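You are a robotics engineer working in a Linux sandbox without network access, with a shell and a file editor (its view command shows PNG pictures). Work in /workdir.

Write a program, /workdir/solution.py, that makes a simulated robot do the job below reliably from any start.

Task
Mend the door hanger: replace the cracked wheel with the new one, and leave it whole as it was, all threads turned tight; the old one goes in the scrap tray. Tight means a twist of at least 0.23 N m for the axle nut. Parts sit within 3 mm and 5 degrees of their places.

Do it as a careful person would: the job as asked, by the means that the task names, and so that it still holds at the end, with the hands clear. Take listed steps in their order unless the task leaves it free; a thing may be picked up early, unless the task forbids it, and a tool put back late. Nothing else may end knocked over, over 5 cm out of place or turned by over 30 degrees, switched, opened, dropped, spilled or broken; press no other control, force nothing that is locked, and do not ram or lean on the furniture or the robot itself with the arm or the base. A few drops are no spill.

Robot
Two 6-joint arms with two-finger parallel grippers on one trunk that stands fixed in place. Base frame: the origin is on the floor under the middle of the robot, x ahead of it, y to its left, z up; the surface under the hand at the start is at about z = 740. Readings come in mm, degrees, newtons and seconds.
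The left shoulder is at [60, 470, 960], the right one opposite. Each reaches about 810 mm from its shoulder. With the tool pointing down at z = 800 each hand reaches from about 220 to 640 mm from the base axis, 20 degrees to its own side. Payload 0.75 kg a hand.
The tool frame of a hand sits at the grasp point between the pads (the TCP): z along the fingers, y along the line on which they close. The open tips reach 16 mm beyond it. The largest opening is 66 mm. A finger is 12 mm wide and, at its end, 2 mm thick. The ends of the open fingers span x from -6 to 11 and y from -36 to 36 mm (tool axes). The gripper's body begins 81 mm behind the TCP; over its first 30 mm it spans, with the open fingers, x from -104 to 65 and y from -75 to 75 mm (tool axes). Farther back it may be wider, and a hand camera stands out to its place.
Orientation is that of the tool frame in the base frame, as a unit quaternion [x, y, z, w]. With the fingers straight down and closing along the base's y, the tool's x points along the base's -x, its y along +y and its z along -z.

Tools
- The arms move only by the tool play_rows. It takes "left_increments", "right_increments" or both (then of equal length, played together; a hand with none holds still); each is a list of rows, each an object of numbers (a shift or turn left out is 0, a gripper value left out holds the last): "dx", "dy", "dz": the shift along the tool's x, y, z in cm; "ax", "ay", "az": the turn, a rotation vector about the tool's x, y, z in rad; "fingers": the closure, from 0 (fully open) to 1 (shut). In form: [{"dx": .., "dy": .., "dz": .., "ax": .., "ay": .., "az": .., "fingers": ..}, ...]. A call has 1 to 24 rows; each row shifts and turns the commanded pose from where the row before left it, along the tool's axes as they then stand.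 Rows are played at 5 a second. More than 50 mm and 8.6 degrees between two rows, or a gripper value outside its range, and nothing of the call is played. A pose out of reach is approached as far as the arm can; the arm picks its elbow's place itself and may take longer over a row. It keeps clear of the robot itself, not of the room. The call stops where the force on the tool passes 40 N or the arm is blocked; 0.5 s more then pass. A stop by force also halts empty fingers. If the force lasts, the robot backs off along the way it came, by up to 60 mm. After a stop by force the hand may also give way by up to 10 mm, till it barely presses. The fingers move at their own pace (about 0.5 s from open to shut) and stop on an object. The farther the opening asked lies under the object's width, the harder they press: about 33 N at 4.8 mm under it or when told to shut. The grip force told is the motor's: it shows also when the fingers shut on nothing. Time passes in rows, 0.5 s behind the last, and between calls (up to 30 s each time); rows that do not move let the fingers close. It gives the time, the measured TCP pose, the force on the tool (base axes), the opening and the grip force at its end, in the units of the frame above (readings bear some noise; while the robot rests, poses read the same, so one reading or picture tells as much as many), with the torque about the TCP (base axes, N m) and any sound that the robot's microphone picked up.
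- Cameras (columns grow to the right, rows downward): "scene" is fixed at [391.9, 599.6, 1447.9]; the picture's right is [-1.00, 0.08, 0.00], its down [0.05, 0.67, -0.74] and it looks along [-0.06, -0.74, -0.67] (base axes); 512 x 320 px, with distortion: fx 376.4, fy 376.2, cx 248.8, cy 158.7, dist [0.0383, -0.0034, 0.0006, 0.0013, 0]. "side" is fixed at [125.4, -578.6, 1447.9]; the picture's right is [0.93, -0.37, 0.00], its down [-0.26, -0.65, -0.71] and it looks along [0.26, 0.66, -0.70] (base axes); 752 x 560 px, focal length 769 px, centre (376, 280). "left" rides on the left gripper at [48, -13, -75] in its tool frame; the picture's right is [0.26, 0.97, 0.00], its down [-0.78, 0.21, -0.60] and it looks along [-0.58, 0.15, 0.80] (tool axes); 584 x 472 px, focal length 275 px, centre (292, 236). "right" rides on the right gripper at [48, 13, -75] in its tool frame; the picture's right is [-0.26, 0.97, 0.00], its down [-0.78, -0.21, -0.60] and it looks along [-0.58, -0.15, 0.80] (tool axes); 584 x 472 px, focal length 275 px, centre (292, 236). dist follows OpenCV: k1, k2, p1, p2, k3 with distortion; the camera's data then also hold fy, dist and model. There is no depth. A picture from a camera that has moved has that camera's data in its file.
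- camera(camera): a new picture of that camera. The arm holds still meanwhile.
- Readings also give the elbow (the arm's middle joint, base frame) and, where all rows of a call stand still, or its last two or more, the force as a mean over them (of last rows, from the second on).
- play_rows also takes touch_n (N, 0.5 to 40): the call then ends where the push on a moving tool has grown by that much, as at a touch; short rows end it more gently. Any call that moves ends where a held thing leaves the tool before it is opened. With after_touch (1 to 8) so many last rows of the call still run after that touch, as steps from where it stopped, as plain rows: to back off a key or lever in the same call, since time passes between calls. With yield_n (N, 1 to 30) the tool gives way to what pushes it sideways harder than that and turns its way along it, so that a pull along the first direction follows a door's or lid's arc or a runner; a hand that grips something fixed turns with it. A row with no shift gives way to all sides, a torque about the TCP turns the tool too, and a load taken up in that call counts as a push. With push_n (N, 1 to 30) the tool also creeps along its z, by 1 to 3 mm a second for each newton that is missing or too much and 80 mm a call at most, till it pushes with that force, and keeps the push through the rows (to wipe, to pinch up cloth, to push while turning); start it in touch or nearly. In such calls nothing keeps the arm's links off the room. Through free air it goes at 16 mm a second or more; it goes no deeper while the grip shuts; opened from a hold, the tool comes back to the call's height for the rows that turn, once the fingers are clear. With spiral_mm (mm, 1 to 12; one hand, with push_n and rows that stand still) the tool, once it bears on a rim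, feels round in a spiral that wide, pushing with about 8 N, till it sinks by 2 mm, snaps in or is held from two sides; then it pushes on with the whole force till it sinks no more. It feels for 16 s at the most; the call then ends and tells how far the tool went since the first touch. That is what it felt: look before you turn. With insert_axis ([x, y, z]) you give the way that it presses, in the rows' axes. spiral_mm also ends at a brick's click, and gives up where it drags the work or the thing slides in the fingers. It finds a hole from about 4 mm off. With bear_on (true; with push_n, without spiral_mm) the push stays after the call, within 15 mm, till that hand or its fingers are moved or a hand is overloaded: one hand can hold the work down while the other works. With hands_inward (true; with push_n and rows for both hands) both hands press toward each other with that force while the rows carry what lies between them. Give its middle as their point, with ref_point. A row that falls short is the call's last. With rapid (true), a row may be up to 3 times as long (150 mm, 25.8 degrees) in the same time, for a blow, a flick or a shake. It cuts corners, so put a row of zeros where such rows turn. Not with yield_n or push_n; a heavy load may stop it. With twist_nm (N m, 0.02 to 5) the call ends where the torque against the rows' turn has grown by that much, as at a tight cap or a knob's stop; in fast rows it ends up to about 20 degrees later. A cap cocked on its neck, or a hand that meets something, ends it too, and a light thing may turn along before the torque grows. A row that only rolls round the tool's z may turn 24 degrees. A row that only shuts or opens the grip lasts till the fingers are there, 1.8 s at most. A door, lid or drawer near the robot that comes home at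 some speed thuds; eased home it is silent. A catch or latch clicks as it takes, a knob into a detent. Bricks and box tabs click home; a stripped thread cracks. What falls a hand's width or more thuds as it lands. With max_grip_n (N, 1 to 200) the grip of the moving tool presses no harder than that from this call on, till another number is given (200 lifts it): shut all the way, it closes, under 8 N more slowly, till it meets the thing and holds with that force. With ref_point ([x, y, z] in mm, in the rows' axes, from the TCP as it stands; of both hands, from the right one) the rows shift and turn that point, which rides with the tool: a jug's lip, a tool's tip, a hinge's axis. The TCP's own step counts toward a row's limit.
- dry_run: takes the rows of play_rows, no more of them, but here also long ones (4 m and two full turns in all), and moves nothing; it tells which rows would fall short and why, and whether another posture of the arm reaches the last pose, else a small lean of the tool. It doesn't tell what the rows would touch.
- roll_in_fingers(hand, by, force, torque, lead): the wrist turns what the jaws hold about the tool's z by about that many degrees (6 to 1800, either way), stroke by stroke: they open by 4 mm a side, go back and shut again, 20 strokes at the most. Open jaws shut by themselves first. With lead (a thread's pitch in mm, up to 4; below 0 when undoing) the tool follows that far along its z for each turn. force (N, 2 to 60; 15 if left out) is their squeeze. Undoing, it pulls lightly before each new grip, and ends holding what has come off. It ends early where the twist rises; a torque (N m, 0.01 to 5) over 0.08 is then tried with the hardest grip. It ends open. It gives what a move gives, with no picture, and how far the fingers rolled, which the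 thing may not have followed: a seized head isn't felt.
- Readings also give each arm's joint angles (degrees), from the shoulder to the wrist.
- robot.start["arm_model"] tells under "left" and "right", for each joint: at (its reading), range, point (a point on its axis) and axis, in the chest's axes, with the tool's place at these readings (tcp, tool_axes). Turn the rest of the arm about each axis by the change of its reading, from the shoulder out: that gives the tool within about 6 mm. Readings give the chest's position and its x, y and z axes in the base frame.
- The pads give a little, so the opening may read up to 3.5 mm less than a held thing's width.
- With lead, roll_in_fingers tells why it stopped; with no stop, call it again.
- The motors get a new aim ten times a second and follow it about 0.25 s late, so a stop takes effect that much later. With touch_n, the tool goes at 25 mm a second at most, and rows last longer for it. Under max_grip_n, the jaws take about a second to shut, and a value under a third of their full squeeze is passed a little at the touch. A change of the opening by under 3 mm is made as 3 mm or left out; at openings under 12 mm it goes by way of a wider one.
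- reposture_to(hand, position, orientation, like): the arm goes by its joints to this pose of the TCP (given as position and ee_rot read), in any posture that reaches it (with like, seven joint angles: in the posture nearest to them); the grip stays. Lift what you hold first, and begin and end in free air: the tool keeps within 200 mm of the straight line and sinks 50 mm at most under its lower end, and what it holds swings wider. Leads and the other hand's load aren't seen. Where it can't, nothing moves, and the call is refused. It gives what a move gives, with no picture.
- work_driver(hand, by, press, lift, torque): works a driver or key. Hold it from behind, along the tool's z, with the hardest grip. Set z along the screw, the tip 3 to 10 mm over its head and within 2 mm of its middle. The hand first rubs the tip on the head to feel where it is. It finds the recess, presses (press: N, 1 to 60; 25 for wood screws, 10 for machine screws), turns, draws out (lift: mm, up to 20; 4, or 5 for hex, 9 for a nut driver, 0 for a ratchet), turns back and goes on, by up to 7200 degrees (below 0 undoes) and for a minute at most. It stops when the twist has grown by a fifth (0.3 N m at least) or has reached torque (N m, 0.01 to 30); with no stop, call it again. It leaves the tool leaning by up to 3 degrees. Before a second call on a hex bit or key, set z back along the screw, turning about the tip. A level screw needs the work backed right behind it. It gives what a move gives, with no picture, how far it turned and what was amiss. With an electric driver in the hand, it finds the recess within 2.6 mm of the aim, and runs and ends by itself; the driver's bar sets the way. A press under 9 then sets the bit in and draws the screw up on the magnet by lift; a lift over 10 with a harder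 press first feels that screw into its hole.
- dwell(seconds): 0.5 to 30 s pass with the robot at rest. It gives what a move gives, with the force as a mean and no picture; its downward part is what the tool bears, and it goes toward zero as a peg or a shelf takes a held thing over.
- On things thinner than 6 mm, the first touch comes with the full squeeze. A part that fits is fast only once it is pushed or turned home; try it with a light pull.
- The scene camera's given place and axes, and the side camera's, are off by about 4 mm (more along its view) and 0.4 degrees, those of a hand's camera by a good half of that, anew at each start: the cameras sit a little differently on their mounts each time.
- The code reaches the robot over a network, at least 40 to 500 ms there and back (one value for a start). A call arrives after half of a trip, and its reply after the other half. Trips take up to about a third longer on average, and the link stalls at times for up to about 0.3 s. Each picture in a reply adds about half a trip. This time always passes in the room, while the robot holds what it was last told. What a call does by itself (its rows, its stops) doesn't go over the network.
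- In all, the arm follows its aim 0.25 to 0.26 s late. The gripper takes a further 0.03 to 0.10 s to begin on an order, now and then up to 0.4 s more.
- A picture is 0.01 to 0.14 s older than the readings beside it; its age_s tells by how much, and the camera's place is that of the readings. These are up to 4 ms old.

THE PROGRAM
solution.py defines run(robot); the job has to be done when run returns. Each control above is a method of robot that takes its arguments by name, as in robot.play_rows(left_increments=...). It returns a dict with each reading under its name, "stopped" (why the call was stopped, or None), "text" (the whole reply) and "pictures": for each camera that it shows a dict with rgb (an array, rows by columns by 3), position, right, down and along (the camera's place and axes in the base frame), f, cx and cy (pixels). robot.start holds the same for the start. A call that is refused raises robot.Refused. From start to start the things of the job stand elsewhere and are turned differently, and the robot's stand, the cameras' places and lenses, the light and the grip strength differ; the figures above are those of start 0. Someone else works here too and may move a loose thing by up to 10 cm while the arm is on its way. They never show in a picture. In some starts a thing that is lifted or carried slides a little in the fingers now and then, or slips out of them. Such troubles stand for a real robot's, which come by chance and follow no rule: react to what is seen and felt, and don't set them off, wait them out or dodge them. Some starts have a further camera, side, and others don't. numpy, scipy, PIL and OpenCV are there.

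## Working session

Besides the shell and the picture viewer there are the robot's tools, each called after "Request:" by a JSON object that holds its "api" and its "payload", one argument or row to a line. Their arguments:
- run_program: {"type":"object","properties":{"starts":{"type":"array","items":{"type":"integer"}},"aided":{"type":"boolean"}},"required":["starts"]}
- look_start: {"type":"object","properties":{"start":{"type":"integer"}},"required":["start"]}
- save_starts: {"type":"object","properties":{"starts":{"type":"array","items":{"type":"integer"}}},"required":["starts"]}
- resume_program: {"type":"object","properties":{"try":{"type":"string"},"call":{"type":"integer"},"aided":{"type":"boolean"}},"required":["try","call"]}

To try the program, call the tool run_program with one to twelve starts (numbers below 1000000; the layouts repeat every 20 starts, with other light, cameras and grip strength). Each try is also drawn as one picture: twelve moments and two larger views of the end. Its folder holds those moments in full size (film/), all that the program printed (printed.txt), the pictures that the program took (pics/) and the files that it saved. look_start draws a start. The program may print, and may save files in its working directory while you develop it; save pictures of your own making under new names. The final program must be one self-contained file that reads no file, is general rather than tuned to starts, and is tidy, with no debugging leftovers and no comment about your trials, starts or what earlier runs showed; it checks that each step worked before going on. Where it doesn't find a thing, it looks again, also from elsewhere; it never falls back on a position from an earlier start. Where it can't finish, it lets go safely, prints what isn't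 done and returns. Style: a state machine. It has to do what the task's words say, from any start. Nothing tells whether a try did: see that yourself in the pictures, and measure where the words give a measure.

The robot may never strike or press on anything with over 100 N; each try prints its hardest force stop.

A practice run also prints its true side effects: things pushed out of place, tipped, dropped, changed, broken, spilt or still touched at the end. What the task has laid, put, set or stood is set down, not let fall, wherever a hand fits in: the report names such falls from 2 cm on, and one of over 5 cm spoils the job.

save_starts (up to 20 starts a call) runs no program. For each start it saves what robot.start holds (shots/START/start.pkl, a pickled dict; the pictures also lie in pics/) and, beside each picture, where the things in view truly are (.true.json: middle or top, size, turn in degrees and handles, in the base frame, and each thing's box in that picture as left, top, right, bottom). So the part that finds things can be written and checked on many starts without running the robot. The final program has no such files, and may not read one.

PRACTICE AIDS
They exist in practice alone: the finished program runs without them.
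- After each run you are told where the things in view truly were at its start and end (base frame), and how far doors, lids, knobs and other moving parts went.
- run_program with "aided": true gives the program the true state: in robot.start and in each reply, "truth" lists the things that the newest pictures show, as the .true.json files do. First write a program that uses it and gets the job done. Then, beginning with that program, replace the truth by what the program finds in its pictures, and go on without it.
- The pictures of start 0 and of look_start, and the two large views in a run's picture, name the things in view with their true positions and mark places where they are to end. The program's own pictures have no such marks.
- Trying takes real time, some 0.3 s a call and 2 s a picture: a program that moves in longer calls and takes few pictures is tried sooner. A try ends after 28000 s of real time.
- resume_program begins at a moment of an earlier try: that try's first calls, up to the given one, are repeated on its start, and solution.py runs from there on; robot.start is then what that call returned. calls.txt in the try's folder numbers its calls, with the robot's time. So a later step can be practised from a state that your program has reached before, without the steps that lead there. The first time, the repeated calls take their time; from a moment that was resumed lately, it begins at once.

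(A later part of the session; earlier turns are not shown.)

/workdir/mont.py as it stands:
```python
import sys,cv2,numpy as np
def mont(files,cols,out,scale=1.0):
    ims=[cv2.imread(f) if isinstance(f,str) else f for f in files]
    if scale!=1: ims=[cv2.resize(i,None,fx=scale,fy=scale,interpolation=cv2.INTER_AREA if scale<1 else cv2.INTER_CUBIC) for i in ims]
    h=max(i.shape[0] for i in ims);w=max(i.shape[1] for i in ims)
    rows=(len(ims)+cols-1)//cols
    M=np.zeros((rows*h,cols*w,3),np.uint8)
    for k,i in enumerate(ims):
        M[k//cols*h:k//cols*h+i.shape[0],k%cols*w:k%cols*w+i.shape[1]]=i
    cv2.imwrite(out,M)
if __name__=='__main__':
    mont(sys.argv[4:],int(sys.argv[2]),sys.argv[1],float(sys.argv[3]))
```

Request:
{"api": "run_program", "payload": {
  "starts": [210,211,212,213,214,215,216,217,218,219],
  "aided": false
}}

```text
start 210: the program ran to its end; ended at 1020 s after 486 calls; force stops 0; side effects: none; picture: runs/038_start210/film.png
truly, at the start (base frame, mm): new wheel middle [290.0, -376.0, 751.0], turned 120.0 degrees; cheek plate middle [470.0, -177.0, 818.0], turned -90.0 degrees; axle nut middle [470.0, -145.0, 826.0], turned -90.0 degrees; axle nut middle [470.0, -209.0, 826.0], turned -90.0 degrees; cracked wheel middle [470.0, -145.0, 794.0], turned -90.0 degrees; scrap top [333.0, 82.0, 744.0], turned -81.0 degrees; combination spanner middle [305.0, -188.0, 757.0], turned -103.0 degrees; scrap tray middle [333.0, 82.0, 754.0], turned -81.0 degrees; spanner rest middle [305.0, -188.0, 747.0], turned -103.0 degrees; hanger strap middle [470.0, -93.0, 801.0], turned -90.0 degrees; nylon liner middle [348.0, -470.0, 748.0], turned -115.0 degrees; star knob middle [340.0, 249.0, 754.0], turned 0.0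 degrees; brass liner middle [420.0, 259.0, 762.0], turned 0.0 degrees; bolt guide middle [480.0, -460.0, 751.0], turned -84.0 degrees; thumb nut middle [267.0, 242.0, 749.0], turned 0.0 degrees; drill bushing middle [480.0, 259.0, 763.0], turned 0.0 degrees
truly, at the end (base frame, mm): new wheel middle [469.0, -145.0, 794.0], turned 139.0 degrees; brass collar middle [469.0, -145.0, 809.0], turned -97.0 degrees; cheek plate middle [469.0, -177.0, 818.0], turned -91.0 degrees; axle nut middle [469.0, -145.0, 826.0], turned 133.0 degrees; axle nut middle [468.0, -209.0, 826.0], turned 76.0 degrees; cracked wheel middle [333.0, 84.0, 755.0], turned 45.0 degrees; scrap top [333.0, 82.0, 744.0], turned -81.0 degrees; star knob middle [340.0, 329.0, 754.0], turned 0.0 degrees; keeper bar middle [305.0, 445.0, 751.0], turned -78.0 degrees; thick washer middle [270.0, 365.0, 744.0], turned 0.0 degrees; brass liner middle [420.0, 321.0, 762.0], turned 0.0 degrees; thick washer middle [270.0, 305.0, 744.0], turned 0.0 degrees; star knob middle [340.0, 249.0, 754.0], turned 0.0 degrees; nylon liner middle [348.0, -470.0, 748.0], turned -115.0 degrees; brass liner middle [420.0, 259.0, 762.0], turned 0.0 degrees; thumb nut middle [267.0, 242.0, 749.0], turned 0.0 degrees
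The hanger is mended. Twists: the axle nut 0.46 N m and the post's nut 0.44 N m.

start 211: the program ran to its end; ended at 1269 s after 563 calls; force stops 0; side effects: none; picture: runs/038_start211/film.png
truly, at the start (base frame, mm): new wheel middle [439.0, -82.0, 751.0], turned -112.0 degrees; brass collar middle [520.0, -95.0, 809.0], turned -90.0 degrees; cheek plate middle [520.0, -127.0, 818.0], turned -90.0 degrees; axle nut middle [520.0, -95.0, 826.0], turned -90.0 degrees; axle nut middle [520.0, -159.0, 826.0], turned -90.0 degrees; cracked wheel middle [520.0, -95.0, 794.0], turned -90.0 degrees; scrap top [355.0, 127.0, 744.0], turned -111.0 degrees; scrap tray middle [355.0, 127.0, 754.0], turned -111.0 degrees; thumb nut middle [317.0, 292.0, 749.0], turned 0.0 degrees; star knob middle [390.0, 299.0, 754.0], turned 0.0 degrees; combination spanner middle [327.0, -89.0, 757.0], turned -72.0 degrees; brass liner middle [470.0, 309.0, 762.0], turned 0.0 degrees; spanner rest middle [327.0, -89.0, 747.0], turned -73.0 degrees; thick washer middle [320.0, 355.0, 744.0], turned 0.0 degrees; star knob middle [390.0, 379.0, 754.0], turned 0.0 degrees; drill bushing middle [530.0, 309.0, 763.0], turned 0.0 degrees
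truly, at the end (base frame, mm): new wheel middle [520.0, -95.0, 794.0], turned 116.0 degrees; brass collar middle [520.0, -95.0, 809.0], turned -115.0 degrees; cheek plate middle [519.0, -127.0, 818.0], turned -90.0 degrees; axle nut middle [520.0, -95.0, 826.0], turned -163.0 degrees; axle nut middle [520.0, -159.0, 826.0], turned 74.0 degrees; cracked wheel middle [355.0, 128.0, 755.0], turned -113.0 degrees; scrap top [355.0, 128.0, 744.0], turned -111.0 degrees; star knob middle [390.0, 379.0, 754.0], turned 0.0 degrees; thick washer middle [320.0, 355.0, 744.0], turned 0.0 degrees; thick washer middle [320.0, 415.0, 744.0], turned 0.0 degrees; thumb nut middle [317.0, 292.0, 749.0], turned 0.0 degrees; star knob middle [390.0, 299.0, 754.0], turned 0.0 degrees; nylon liner middle [398.0, -420.0, 748.0], turned -115.0 degrees; keeper bar middle [355.0, 495.0, 751.0], turned -78.0 degrees; rubber buffer middle [340.0, -520.0, 749.0], turned 0.0 degrees; brass liner middle [470.0, 371.0, 762.0], turned 0.0 degrees
The hanger is mended. Twists: the axle nut 0.41 N m and the post's nut 0.37 N m.

start 212: the program ran to its end; ended at 1102 s after 532 calls; force stops 0; side effects: none; picture: runs/038_start212/film.png
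truly, at the start (base frame, mm): new wheel middle [549.0, -229.0, 751.0], turned 125.0 degrees; cheek plate middle [520.0, -127.0, 818.0], turned -90.0 degrees; axle nut middle [520.0, -95.0, 826.0], turned -90.0 degrees; axle nut middle [520.0, -159.0, 826.0], turned -90.0 degrees; cracked wheel middle [520.0, -95.0, 794.0], turned -90.0 degrees; scrap top [381.0, 146.0, 744.0], turned -63.0 degrees; combination spanner middle [410.0, -87.0, 757.0], turned -85.0 degrees; scrap tray middle [381.0, 146.0, 754.0], turned -63.0 degrees; spanner rest middle [410.0, -88.0, 747.0], turned -85.0 degrees; hanger strap middle [520.0, -43.0, 801.0], turned -90.0 degrees; thumb nut middle [317.0, 292.0, 749.0], turned 0.0 degrees; star knob middle [390.0, 299.0, 754.0], turned 0.0 degrees; brass liner middle [470.0, 309.0, 762.0], turned 0.0 degrees; nylon liner middle [398.0, -420.0, 748.0], turned -115.0 degrees; bolt guide middle [530.0, -410.0, 751.0], turned -84.0 degrees; drill bushing middle [530.0, 309.0, 763.0], turned 0.0 degrees
truly, at the end (base frame, mm): new wheel middle [519.0, -96.0, 794.0], turned 40.0 degrees; cheek plate middle [518.0, -127.0, 818.0], turned -91.0 degrees; axle nut middle [519.0, -95.0, 826.0], turned 75.0 degrees; axle nut middle [518.0, -159.0, 826.0], turned 73.0 degrees; cracked wheel middle [381.0, 146.0, 755.0], turned -80.0 degrees; scrap top [381.0, 146.0, 744.0], turned -63.0 degrees; star knob middle [390.0, 379.0, 754.0], turned 0.0 degrees; thick washer middle [320.0, 415.0, 744.0], turned 0.0 degrees; star knob middle [390.0, 299.0, 754.0], turned 0.0 degrees; nylon liner middle [398.0, -420.0, 748.0], turned -115.0 degrees; keeper bar middle [355.0, 495.0, 751.0], turned -78.0 degrees; brass liner middle [470.0, 371.0, 762.0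], turned 0.0 degrees; rubber buffer middle [340.0, -520.0, 749.0], turned 0.0 degrees; brass liner middle [470.0, 309.0, 762.0], turned 0.0 degrees; nylon liner middle [410.0, -495.0, 748.0], turned -75.0 degrees; drill bushing middle [530.0, 371.0, 763.0], turned 0.0 degrees
Setback in pick: the fingers did not close on the axle nut
The hanger is mended. Twists: the axle nut 0.43 N m and the post's nut 0.45 N m.

start 213: the program ran to its end; ended at 1253 s after 585 calls; force stops 0; side effects: none; picture: runs/038_start213/film.png
truly, at the start (base frame, mm): new wheel middle [442.0, -184.0, 751.0], turned -95.0 degrees; brass collar middle [470.0, 55.0, 809.0], turned -90.0 degrees; cheek plate middle [470.0, 23.0, 818.0], turned -90.0 degrees; axle nut middle [470.0, 55.0, 826.0], turned -90.0 degrees; axle nut middle [470.0, -9.0, 826.0], turned -90.0 degrees; cracked wheel middle [470.0, 55.0, 794.0], turned -90.0 degrees; scrap top [344.0, 332.0, 744.0], turned -91.0 degrees; brass liner middle [420.0, 459.0, 762.0], turned 0.0 degrees; drill bushing middle [480.0, 459.0, 763.0], turned 0.0 degrees; scrap tray middle [344.0, 332.0, 754.0], turned -91.0 degrees; star knob middle [340.0, 449.0, 754.0], turned 0.0 degrees; stop pin middle [540.0, 459.0, 772.0], turned 0.0 degrees; combination spanner middle [315.0, 49.0, 757.0], turned -104.0 degrees; brass liner middle [420.0, 521.0, 762.0], turned 0.0 degrees; drill bushing middle [480.0, 521.0, 763.0], turned 0.0 degrees; bushing holder middle [480.0, 490.0, 752.0], turned -90.0 degrees
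truly, at the end (base frame, mm): new wheel middle [471.0, 55.0, 794.0], turned 178.0 degrees; cheek plate middle [471.0, 23.0, 818.0], turned -89.0 degrees; axle nut middle [471.0, 55.0, 826.0], turned 77.0 degrees; axle nut middle [471.0, -9.0, 826.0], turned -178.0 degrees; cracked wheel middle [340.0, 330.0, 755.0], turned -76.0 degrees; scrap top [339.0, 329.0, 744.0], turned -91.0 degrees; rubber buffer middle [290.0, -370.0, 749.0], turned 0.0 degrees; star knob middle [340.0, 449.0, 754.0], turned 0.0 degrees; thumb nut middle [267.0, 442.0, 749.0], turned 0.0 degrees; scrap tray middle [339.0, 329.0, 754.0], turned -91.0 degrees; nylon liner middle [360.0, -345.0, 748.0], turned -75.0 degrees; brass liner middle [420.0, 459.0, 762.0], turned 0.0 degrees; nylon liner middle [348.0, -270.0, 748.0], turned -115.0 degrees; star knob middle [340.0, 529.0, 754.0], turned 0.0 degrees; thick washer middle [270.0, 505.0, 744.0], turned 0.0 degrees; slide bar middle [335.0, -515.0, 748.0], turned -85.0 degrees
Setback in fit: the new wheel sticks above its seat
Setback in fit: the new wheel sticks above its seat
Setback in screw: stopped in row 3 (right hand): the held thing left the tool; the commanded pose is now the measured one
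The hanger is mended. Twists: the axle nut 0.41 N m and the post's nut 0.46 N m.

start 214: the program ran to its end; ended at 1149 s after 540 calls; force stops 0; side effects: none; picture: runs/038_start214/film.png
truly, at the start (base frame, mm): new wheel middle [473.0, -272.0, 751.0], turned -32.0 degrees; cheek plate middle [470.0, -77.0, 818.0], turned -90.0 degrees; axle nut middle [470.0, -45.0, 826.0], turned -90.0 degrees; axle nut middle [470.0, -109.0, 826.0], turned -90.0 degrees; cracked wheel middle [470.0, -45.0, 794.0], turned -90.0 degrees; scrap top [336.0, 215.0, 744.0], turned -58.0 degrees; combination spanner middle [348.0, -12.0, 757.0], turned -101.0 degrees; hanger strap middle [470.0, 7.0, 801.0], turned -90.0 degrees; spanner rest middle [348.0, -12.0, 747.0], turned -101.0 degrees; nylon liner middle [348.0, -370.0, 748.0], turned -115.0 degrees; bolt guide middle [480.0, -360.0, 751.0], turned -84.0 degrees; bolt guide middle [490.0, -425.0, 751.0], turned -94.0 degrees; nylon liner middle [360.0, -445.0, 748.0], turned -75.0 degrees; scrap tray middle [336.0, 215.0, 754.0], turned -58.0 degrees; rubber buffer middle [290.0, -470.0, 749.0], turned 0.0 degrees; leaflet middle [694.0, 26.0, 873.0], turned -70.0 degrees
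truly, at the end (base frame, mm): new wheel middle [469.0, -45.0, 794.0], turned 17.0 degrees; cheek plate middle [469.0, -78.0, 818.0], turned -91.0 degrees; axle nut middle [469.0, -45.0, 826.0], turned 76.0 degrees; axle nut middle [468.0, -109.0, 826.0], turned 133.0 degrees; cracked wheel middle [338.0, 212.0, 755.0], turned -150.0 degrees; scrap top [336.0, 214.0, 744.0], turned -58.0 degrees; star knob middle [340.0, 349.0, 754.0], turned 0.0 degrees; star knob middle [340.0, 429.0, 754.0], turned 0.0 degrees; thumb nut middle [267.0, 342.0, 749.0], turned 0.0 degrees; nylon liner middle [348.0, -370.0, 748.0], turned -115.0 degrees; thick washer middle [270.0, 405.0, 744.0], turned 0.0 degrees; brass liner middle [420.0, 359.0, 762.0], turned 0.0 degrees; brass liner middle [420.0, 421.0, 762.0], turned 0.0 degrees; rubber buffer middle [290.0, -470.0, 749.0], turned 0.0 degrees; nylon liner middle [360.0, -445.0, 748.0], turned -75.0 degrees; thick washer middle [270.0, 465.0, 744.0], turned 0.0 degrees
The hanger is mended. Twists: the axle nut 0.40 N m and the post's nut 0.41 N m.

start 215: the program ran to its end; ended at 1003 s after 487 calls; force stops 0; side effects: none; picture: runs/038_start215/film.png
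truly, at the start (base frame, mm): new wheel middle [472.0, -284.0, 751.0], turned 120.0 degrees; cheek plate middle [520.0, -127.0, 818.0], turned -90.0 degrees; axle nut middle [520.0, -95.0, 826.0], turned -90.0 degrees; axle nut middle [520.0, -159.0, 826.0], turned -90.0 degrees; cracked wheel middle [520.0, -95.0, 794.0], turned -90.0 degrees; scrap top [364.0, 123.0, 744.0], turned -115.0 degrees; scrap tray middle [364.0, 123.0, 754.0], turned -115.0 degrees; combination spanner middle [316.0, -76.0, 757.0], turned -82.0 degrees; thumb nut middle [317.0, 292.0, 749.0], turned 0.0 degrees; star knob middle [390.0, 299.0, 754.0], turned 0.0 degrees; spanner rest middle [316.0, -76.0, 747.0], turned -82.0 degrees; hanger strap middle [520.0, -43.0, 801.0], turned -90.0 degrees; brass liner middle [470.0, 309.0, 762.0], turned 0.0 degrees; thick washer middle [320.0, 355.0, 744.0], turned 0.0 degrees; drill bushing middle [530.0, 309.0, 763.0], turned 0.0 degrees; star knob middle [390.0, 379.0, 754.0], turned 0.0 degrees
truly, at the end (base frame, mm): new wheel middle [519.0, -95.0, 794.0], turned -144.0 degrees; brass collar middle [519.0, -96.0, 809.0], turned -85.0 degrees; cheek plate middle [518.0, -127.0, 818.0], turned -91.0 degrees; axle nut middle [519.0, -95.0, 826.0], turned -164.0 degrees; axle nut middle [518.0, -159.0, 826.0], turned 135.0 degrees; cracked wheel middle [363.0, 126.0, 755.0], turned -105.0 degrees; scrap top [362.0, 124.0, 744.0], turned -114.0 degrees; star knob middle [390.0, 379.0, 754.0], turned 0.0 degrees; thick washer middle [320.0, 355.0, 744.0], turned 0.0 degrees; thick washer middle [320.0, 415.0, 744.0], turned 0.0 degrees; thumb nut middle [317.0, 292.0, 749.0], turned 0.0 degrees; star knob middle [390.0, 299.0, 754.0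], turned 0.0 degrees; keeper bar middle [355.0, 495.0, 751.0], turned -78.0 degrees; nylon liner middle [398.0, -420.0, 748.0], turned -115.0 degrees; brass liner middle [470.0, 371.0, 762.0], turned 0.0 degrees; rubber buffer middle [340.0, -520.0, 749.0], turned 0.0 degrees
The hanger is mended. Twists: the axle nut 0.45 N m and the post's nut 0.41 N m.

start 216: the program ran to its end; ended at 1141 s after 542 calls; force stops 0; side effects: none; picture: runs/038_start216/film.png
truly, at the start (base frame, mm): new wheel middle [382.0, -321.0, 751.0], turned 97.0 degrees; cheek plate middle [520.0, -127.0, 818.0], turned -90.0 degrees; axle nut middle [520.0, -95.0, 826.0], turned -90.0 degrees; axle nut middle [520.0, -159.0, 826.0], turned -90.0 degrees; cracked wheel middle [520.0, -95.0, 794.0], turned -90.0 degrees; scrap top [348.0, 114.0, 744.0], turned -87.0 degrees; combination spanner middle [359.0, -90.0, 757.0], turned -86.0 degrees; scrap tray middle [348.0, 114.0, 754.0], turned -87.0 degrees; spanner rest middle [358.0, -90.0, 747.0], turned -86.0 degrees; nylon liner middle [398.0, -420.0, 748.0], turned -115.0 degrees; hanger strap middle [520.0, -43.0, 801.0], turned -90.0 degrees; thumb nut middle [317.0, 292.0, 749.0], turned 0.0 degrees; star knob middle [390.0, 299.0, 754.0], turned 0.0 degrees; bolt guide middle [530.0, -410.0, 751.0], turned -84.0 degrees; nylon liner middle [410.0, -495.0, 748.0], turned -75.0 degrees; rubber buffer middle [340.0, -520.0, 749.0], turned 0.0 degrees
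truly, at the end (base frame, mm): new wheel middle [519.0, -95.0, 794.0], turned 122.0 degrees; brass collar middle [519.0, -95.0, 809.0], turned -82.0 degrees; cheek plate middle [519.0, -127.0, 818.0], turned -91.0 degrees; axle nut middle [519.0, -95.0, 826.0], turned 121.0 degrees; axle nut middle [519.0, -159.0, 826.0], turned 134.0 degrees; cracked wheel middle [347.0, 116.0, 755.0], turned -47.0 degrees; scrap top [345.0, 113.0, 744.0], turned -86.0 degrees; star knob middle [390.0, 379.0, 754.0], turned 0.0 degrees; thick washer middle [320.0, 355.0, 744.0], turned 0.0 degrees; thick washer middle [320.0, 415.0, 744.0], turned 0.0 degrees; thumb nut middle [317.0, 292.0, 749.0], turned 0.0 degrees; star knob middle [390.0, 299.0, 754.0], turned 0.0 degrees; keeper bar middle [355.0, 495.0, 751.0], turned -78.0 degrees; nylon liner middle [398.0, -420.0, 748.0], turned -115.0 degrees; brass liner middle [470.0, 371.0, 762.0], turned 0.0 degrees; rubber buffer middle [340.0, -520.0, 749.0], turned 0.0 degrees
The hanger is mended. Twists: the axle nut 0.39 N m and the post's nut 0.39 N m.

start 217: the program ran to its end; ended at 1156 s after 509 calls; force stops 0; side effects: none; picture: runs/038_start217/film.png
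truly, at the start (base frame, mm): new wheel middle [379.0, -395.0, 751.0], turned -42.0 degrees; cheek plate middle [470.0, -177.0, 818.0], turned -90.0 degrees; axle nut middle [470.0, -145.0, 826.0], turned -90.0 degrees; axle nut middle [470.0, -209.0, 826.0], turned -90.0 degrees; cracked wheel middle [470.0, -145.0, 794.0], turned -90.0 degrees; scrap top [400.0, 140.0, 744.0], turned -62.0 degrees; scrap tray middle [400.0, 140.0, 754.0], turned -62.0 degrees; hanger strap middle [470.0, -93.0, 801.0], turned -90.0 degrees; star knob middle [340.0, 249.0, 754.0], turned 0.0 degrees; brass liner middle [420.0, 259.0, 762.0], turned 0.0 degrees; thumb nut middle [267.0, 242.0, 749.0], turned 0.0 degrees; drill bushing middle [480.0, 259.0, 763.0], turned 0.0 degrees; combination spanner middle [353.0, -180.0, 757.0], turned -65.0 degrees; spanner rest middle [353.0, -180.0, 747.0], turned -65.0 degrees; stop pin middle [540.0, 259.0, 772.0], turned 0.0 degrees; brass liner middle [420.0, 321.0, 762.0], turned 0.0 degrees
truly, at the end (base frame, mm): new wheel middle [469.0, -144.0, 794.0], turned -33.0 degrees; cheek plate middle [468.0, -176.0, 818.0], turned -91.0 degrees; axle nut middle [469.0, -145.0, 826.0], turned 74.0 degrees; axle nut middle [468.0, -209.0, 826.0], turned 77.0 degrees; cracked wheel middle [402.0, 138.0, 755.0], turned -163.0 degrees; scrap top [400.0, 140.0, 744.0], turned -62.0 degrees; star knob middle [340.0, 329.0, 754.0], turned 0.0 degrees; keeper bar middle [305.0, 445.0, 751.0], turned -78.0 degrees; thick washer middle [270.0, 365.0, 744.0], turned 0.0 degrees; brass liner middle [420.0, 321.0, 762.0], turned 0.0 degrees; thick washer middle [270.0, 305.0, 744.0], turned 0.0 degrees; nylon liner middle [348.0, -470.0, 748.0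], turned -115.0 degrees; star knob middle [340.0, 249.0, 754.0], turned 0.0 degrees; thumb nut middle [267.0, 242.0, 749.0], turned 0.0 degrees; brass liner middle [420.0, 259.0, 762.0], turned 0.0 degrees; drill bushing middle [480.0, 321.0, 763.0], turned 0.0 degrees
The hanger is mended. Twists: the axle nut 0.42 N m and the post's nut 0.41 N m.

start 218: the program ran to its end; ended at 1324 s after 600 calls; force stops 0; side effects: none; picture: runs/038_start218/film.png
truly, at the start (base frame, mm): new wheel middle [471.0, -339.0, 751.0], turned 75.0 degrees; brass collar middle [520.0, -95.0, 809.0], turned -90.0 degrees; cheek plate middle [520.0, -127.0, 818.0], turned -90.0 degrees; axle nut middle [520.0, -95.0, 826.0], turned -90.0 degrees; axle nut middle [520.0, -159.0, 826.0], turned -90.0 degrees; cracked wheel middle [520.0, -95.0, 794.0], turned -90.0 degrees; scrap top [393.0, 175.0, 744.0], turned -97.0 degrees; combination spanner middle [387.0, -103.0, 757.0], turned -63.0 degrees; spanner rest middle [387.0, -103.0, 747.0], turned -63.0 degrees; hanger strap middle [520.0, -43.0, 801.0], turned -90.0 degrees; scrap tray middle [393.0, 175.0, 754.0], turned -97.0 degrees; nylon liner middle [398.0, -420.0, 748.0], turned -115.0 degrees; thumb nut middle [317.0, 292.0, 749.0], turned 0.0 degrees; bolt guide middle [530.0, -410.0, 751.0], turned -84.0 degrees; star knob middle [390.0, 299.0, 754.0], turned 0.0 degrees; nylon liner middle [410.0, -495.0, 748.0], turned -75.0 degrees
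truly, at the end (base frame, mm): new wheel middle [518.0, -95.0, 794.0], turned -47.0 degrees; brass collar middle [518.0, -95.0, 809.0], turned -101.0 degrees; cheek plate middle [518.0, -127.0, 818.0], turned -91.0 degrees; axle nut middle [519.0, -95.0, 826.0], turned 125.0 degrees; axle nut middle [518.0, -159.0, 826.0], turned 74.0 degrees; cracked wheel middle [394.0, 175.0, 755.0], turned -41.0 degrees; scrap top [394.0, 175.0, 744.0], turned -97.0 degrees; star knob middle [390.0, 379.0, 754.0], turned 0.0 degrees; thumb nut middle [317.0, 292.0, 749.0], turned 0.0 degrees; star knob middle [390.0, 299.0, 754.0], turned 0.0 degrees; nylon liner middle [398.0, -420.0, 748.0], turned -115.0 degrees; brass liner middle [470.0, 371.0, 762.0], turned 0.0 degrees; rubber buffer middle [340.0, -520.0, 749.0], turned 0.0 degrees; brass liner middle [470.0, 309.0, 762.0], turned 0.0 degrees; nylon liner middle [410.0, -495.0, 748.0], turned -75.0 degrees; drill bushing middle [530.0, 371.0, 763.0], turned 0.0 degrees
The hanger is mended. Twists: the axle nut 0.41 N m and the post's nut 0.37 N m.

start 219: the program ran to its end; ended at 1049 s after 482 calls; force stops 0; side effects: none; picture: runs/038_start219/film.png
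truly, at the start (base frame, mm): new wheel middle [417.0, -257.0, 751.0], turned -170.0 degrees; cheek plate middle [470.0, -77.0, 818.0], turned -90.0 degrees; axle nut middle [470.0, -45.0, 826.0], turned -90.0 degrees; axle nut middle [470.0, -109.0, 826.0], turned -90.0 degrees; cracked wheel middle [470.0, -45.0, 794.0], turned -90.0 degrees; scrap top [325.0, 168.0, 744.0], turned -89.0 degrees; scrap tray middle [325.0, 168.0, 754.0], turned -89.0 degrees; combination spanner middle [337.0, -20.0, 757.0], turned -121.0 degrees; hanger strap middle [470.0, 7.0, 801.0], turned -90.0 degrees; spanner rest middle [337.0, -20.0, 747.0], turned -121.0 degrees; star knob middle [340.0, 349.0, 754.0], turned 0.0 degrees; thumb nut middle [267.0, 342.0, 749.0], turned 0.0 degrees; leaflet middle [637.0, 13.0, 873.0], turned -95.0 degrees; brass liner middle [420.0, 359.0, 762.0], turned 0.0 degrees; thick washer middle [270.0, 405.0, 744.0], turned 0.0 degrees; brass liner middle [420.0, 421.0, 762.0], turned 0.0 degrees
truly, at the end (base frame, mm): new wheel middle [471.0, -45.0, 794.0], turned 80.0 degrees; cheek plate middle [471.0, -76.0, 818.0], turned -89.0 degrees; axle nut middle [471.0, -45.0, 826.0], turned -118.0 degrees; axle nut middle [472.0, -109.0, 826.0], turned 137.0 degrees; cracked wheel middle [325.0, 168.0, 755.0], turned 166.0 degrees; scrap top [324.0, 170.0, 744.0], turned -89.0 degrees; star knob middle [340.0, 349.0, 754.0], turned 0.0 degrees; star knob middle [340.0, 429.0, 754.0], turned 0.0 degrees; thumb nut middle [267.0, 342.0, 749.0], turned 0.0 degrees; nylon liner middle [348.0, -370.0, 748.0], turned -115.0 degrees; rubber buffer middle [290.0, -470.0, 749.0], turned 0.0 degrees; thick washer middle [270.0, 405.0, 744.0], turned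 0.0 degrees; brass liner middle [420.0, 359.0, 762.0], turned 0.0 degrees; nylon liner middle [360.0, -445.0, 748.0], turned -75.0 degrees; brass liner middle [420.0, 421.0, 762.0], turned 0.0 degrees; thick washer middle [270.0, 465.0, 744.0], turned 0.0 degrees
The hanger is mended. Twists: the axle nut 0.42 N m and the post's nut 0.45 N m.
```

```bash
cd /workdir && cp solution.py old/solution_038.py && cp -r src old/src_038 && ls runs/038_start212 runs/038_start212/film && ls runs/038_start212/pics | tail -4 && cat pics.py && cat tq.sh && head -3 runs/038_start212/calls.txt | cut -c1-400
```

```text
runs/038_start212:
calls.txt
film
film.png
pics
printed.txt
solution.py

runs/038_start212/film:
00_0s.png
01_42s.png
02_97s.png
03_139s.png
04_194s.png
05_269s.png
06_375s.png
07_521s.png
08_720s.png
09_844s.png
10_989s.png
11_1102s.png
584_right.json
584_right.png
586_right.json
586_right.png
from lib import *
run=sys.argv[1];os.system('python3 mont.py v/m.png %s %s '%(sys.argv[2],sys.argv[3])+' '.join(picfile(run,int(n)) for n in sys.argv[4:]))
#!/bin/sh
# tq.sh run from to : rolls as call:deg/twist/torque/width
awk -v a=$2 -v b=$3 '{n=substr($1,2)+0} n>=a&&n<=b&&$2=="roll"&&$3<0{printf "%s%d/%.2f/%s ", ($3<-5?"\n"$1"BIG ":""),$5,$7,$9} n>=a&&n<=b&&$2=="grip"&&$3==0{printf "| "} END{print ""}' /workdir/runs/$1/dbg.txt
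1 0.1 s camera
2 0.2 s camera
3 0.4 s camera
```

View /workdir/runs/038_start213/film.png

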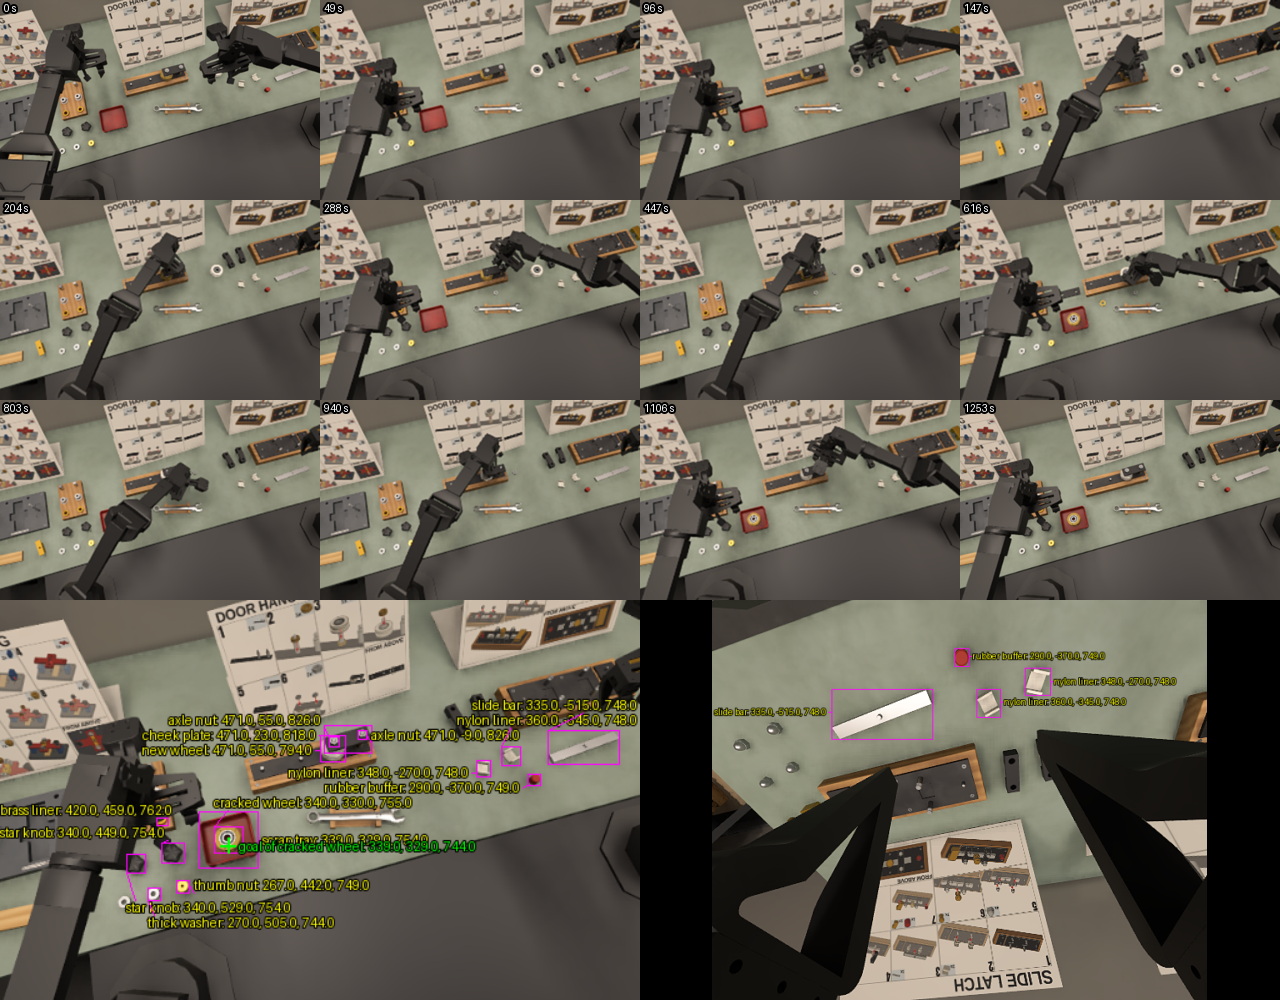

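```bash
cd /workdir && cat > t39.py <<'E'
import sys,glob,cv2,numpy as np
rows=[]
for r in sys.argv[1:]:
    fs=sorted(glob.glob(f'runs/{r}/pics/*.png'),key=lambda f:int(f.split('/')[-1].split('_')[0]))
    fs=fs[-21:-11]
    ims=[]
    for f in fs:
        im=cv2.imread(f)[110:370,170:430]; im=cv2.resize(im,(190,190))
        cv2.putText(im,r[-3:]+':'+f.split('/')[-1][:5],(2,12),0,0.4,(0,255,255),1); ims.append(im)
    rows.append(np.hstack(ims))
cv2.imwrite('v/collars.png',np.vstack(rows))
E
python3 t39.py 038_start212 038_start213 038_start214 038_start217 038_start219
```

```text
(no output)
```

View /workdir/v/collars.png

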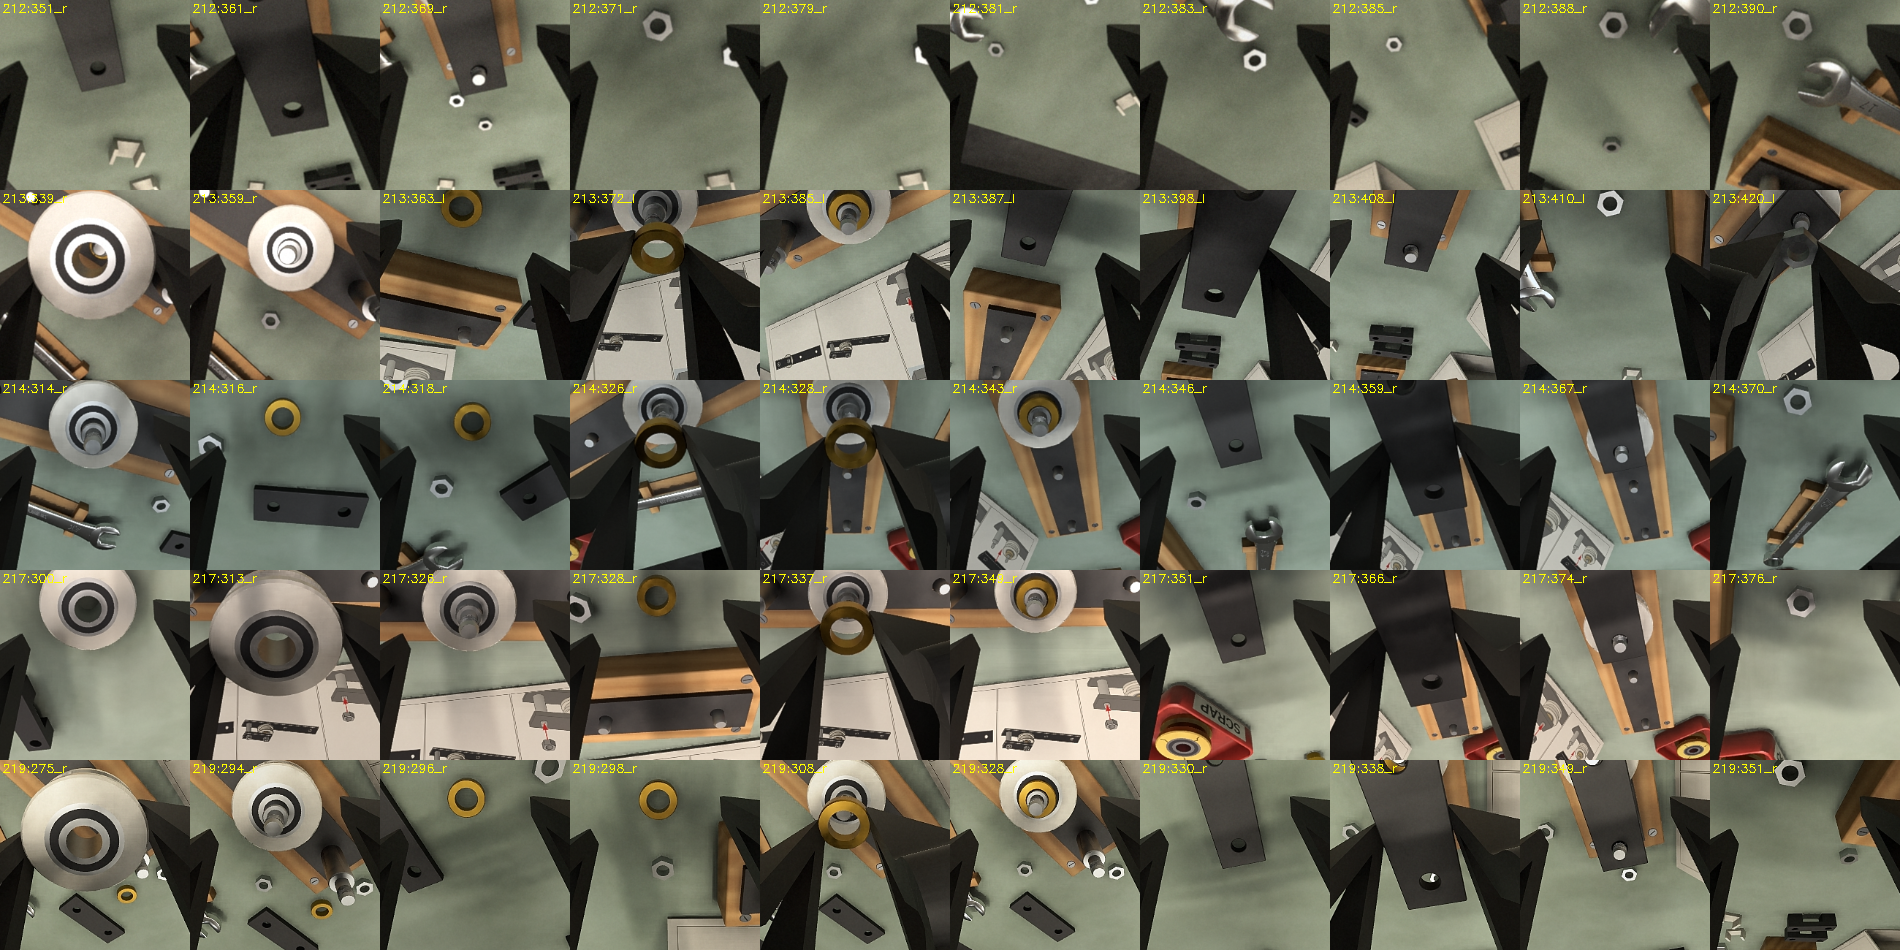

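```bash
cd /workdir && sed 's/fs\[-21:-11\]/fs[-27:-19]/; s/collars.png/collars212.png/' t39.py > t40.py && python3 t40.py 038_start212
```

```text
(no output)
```

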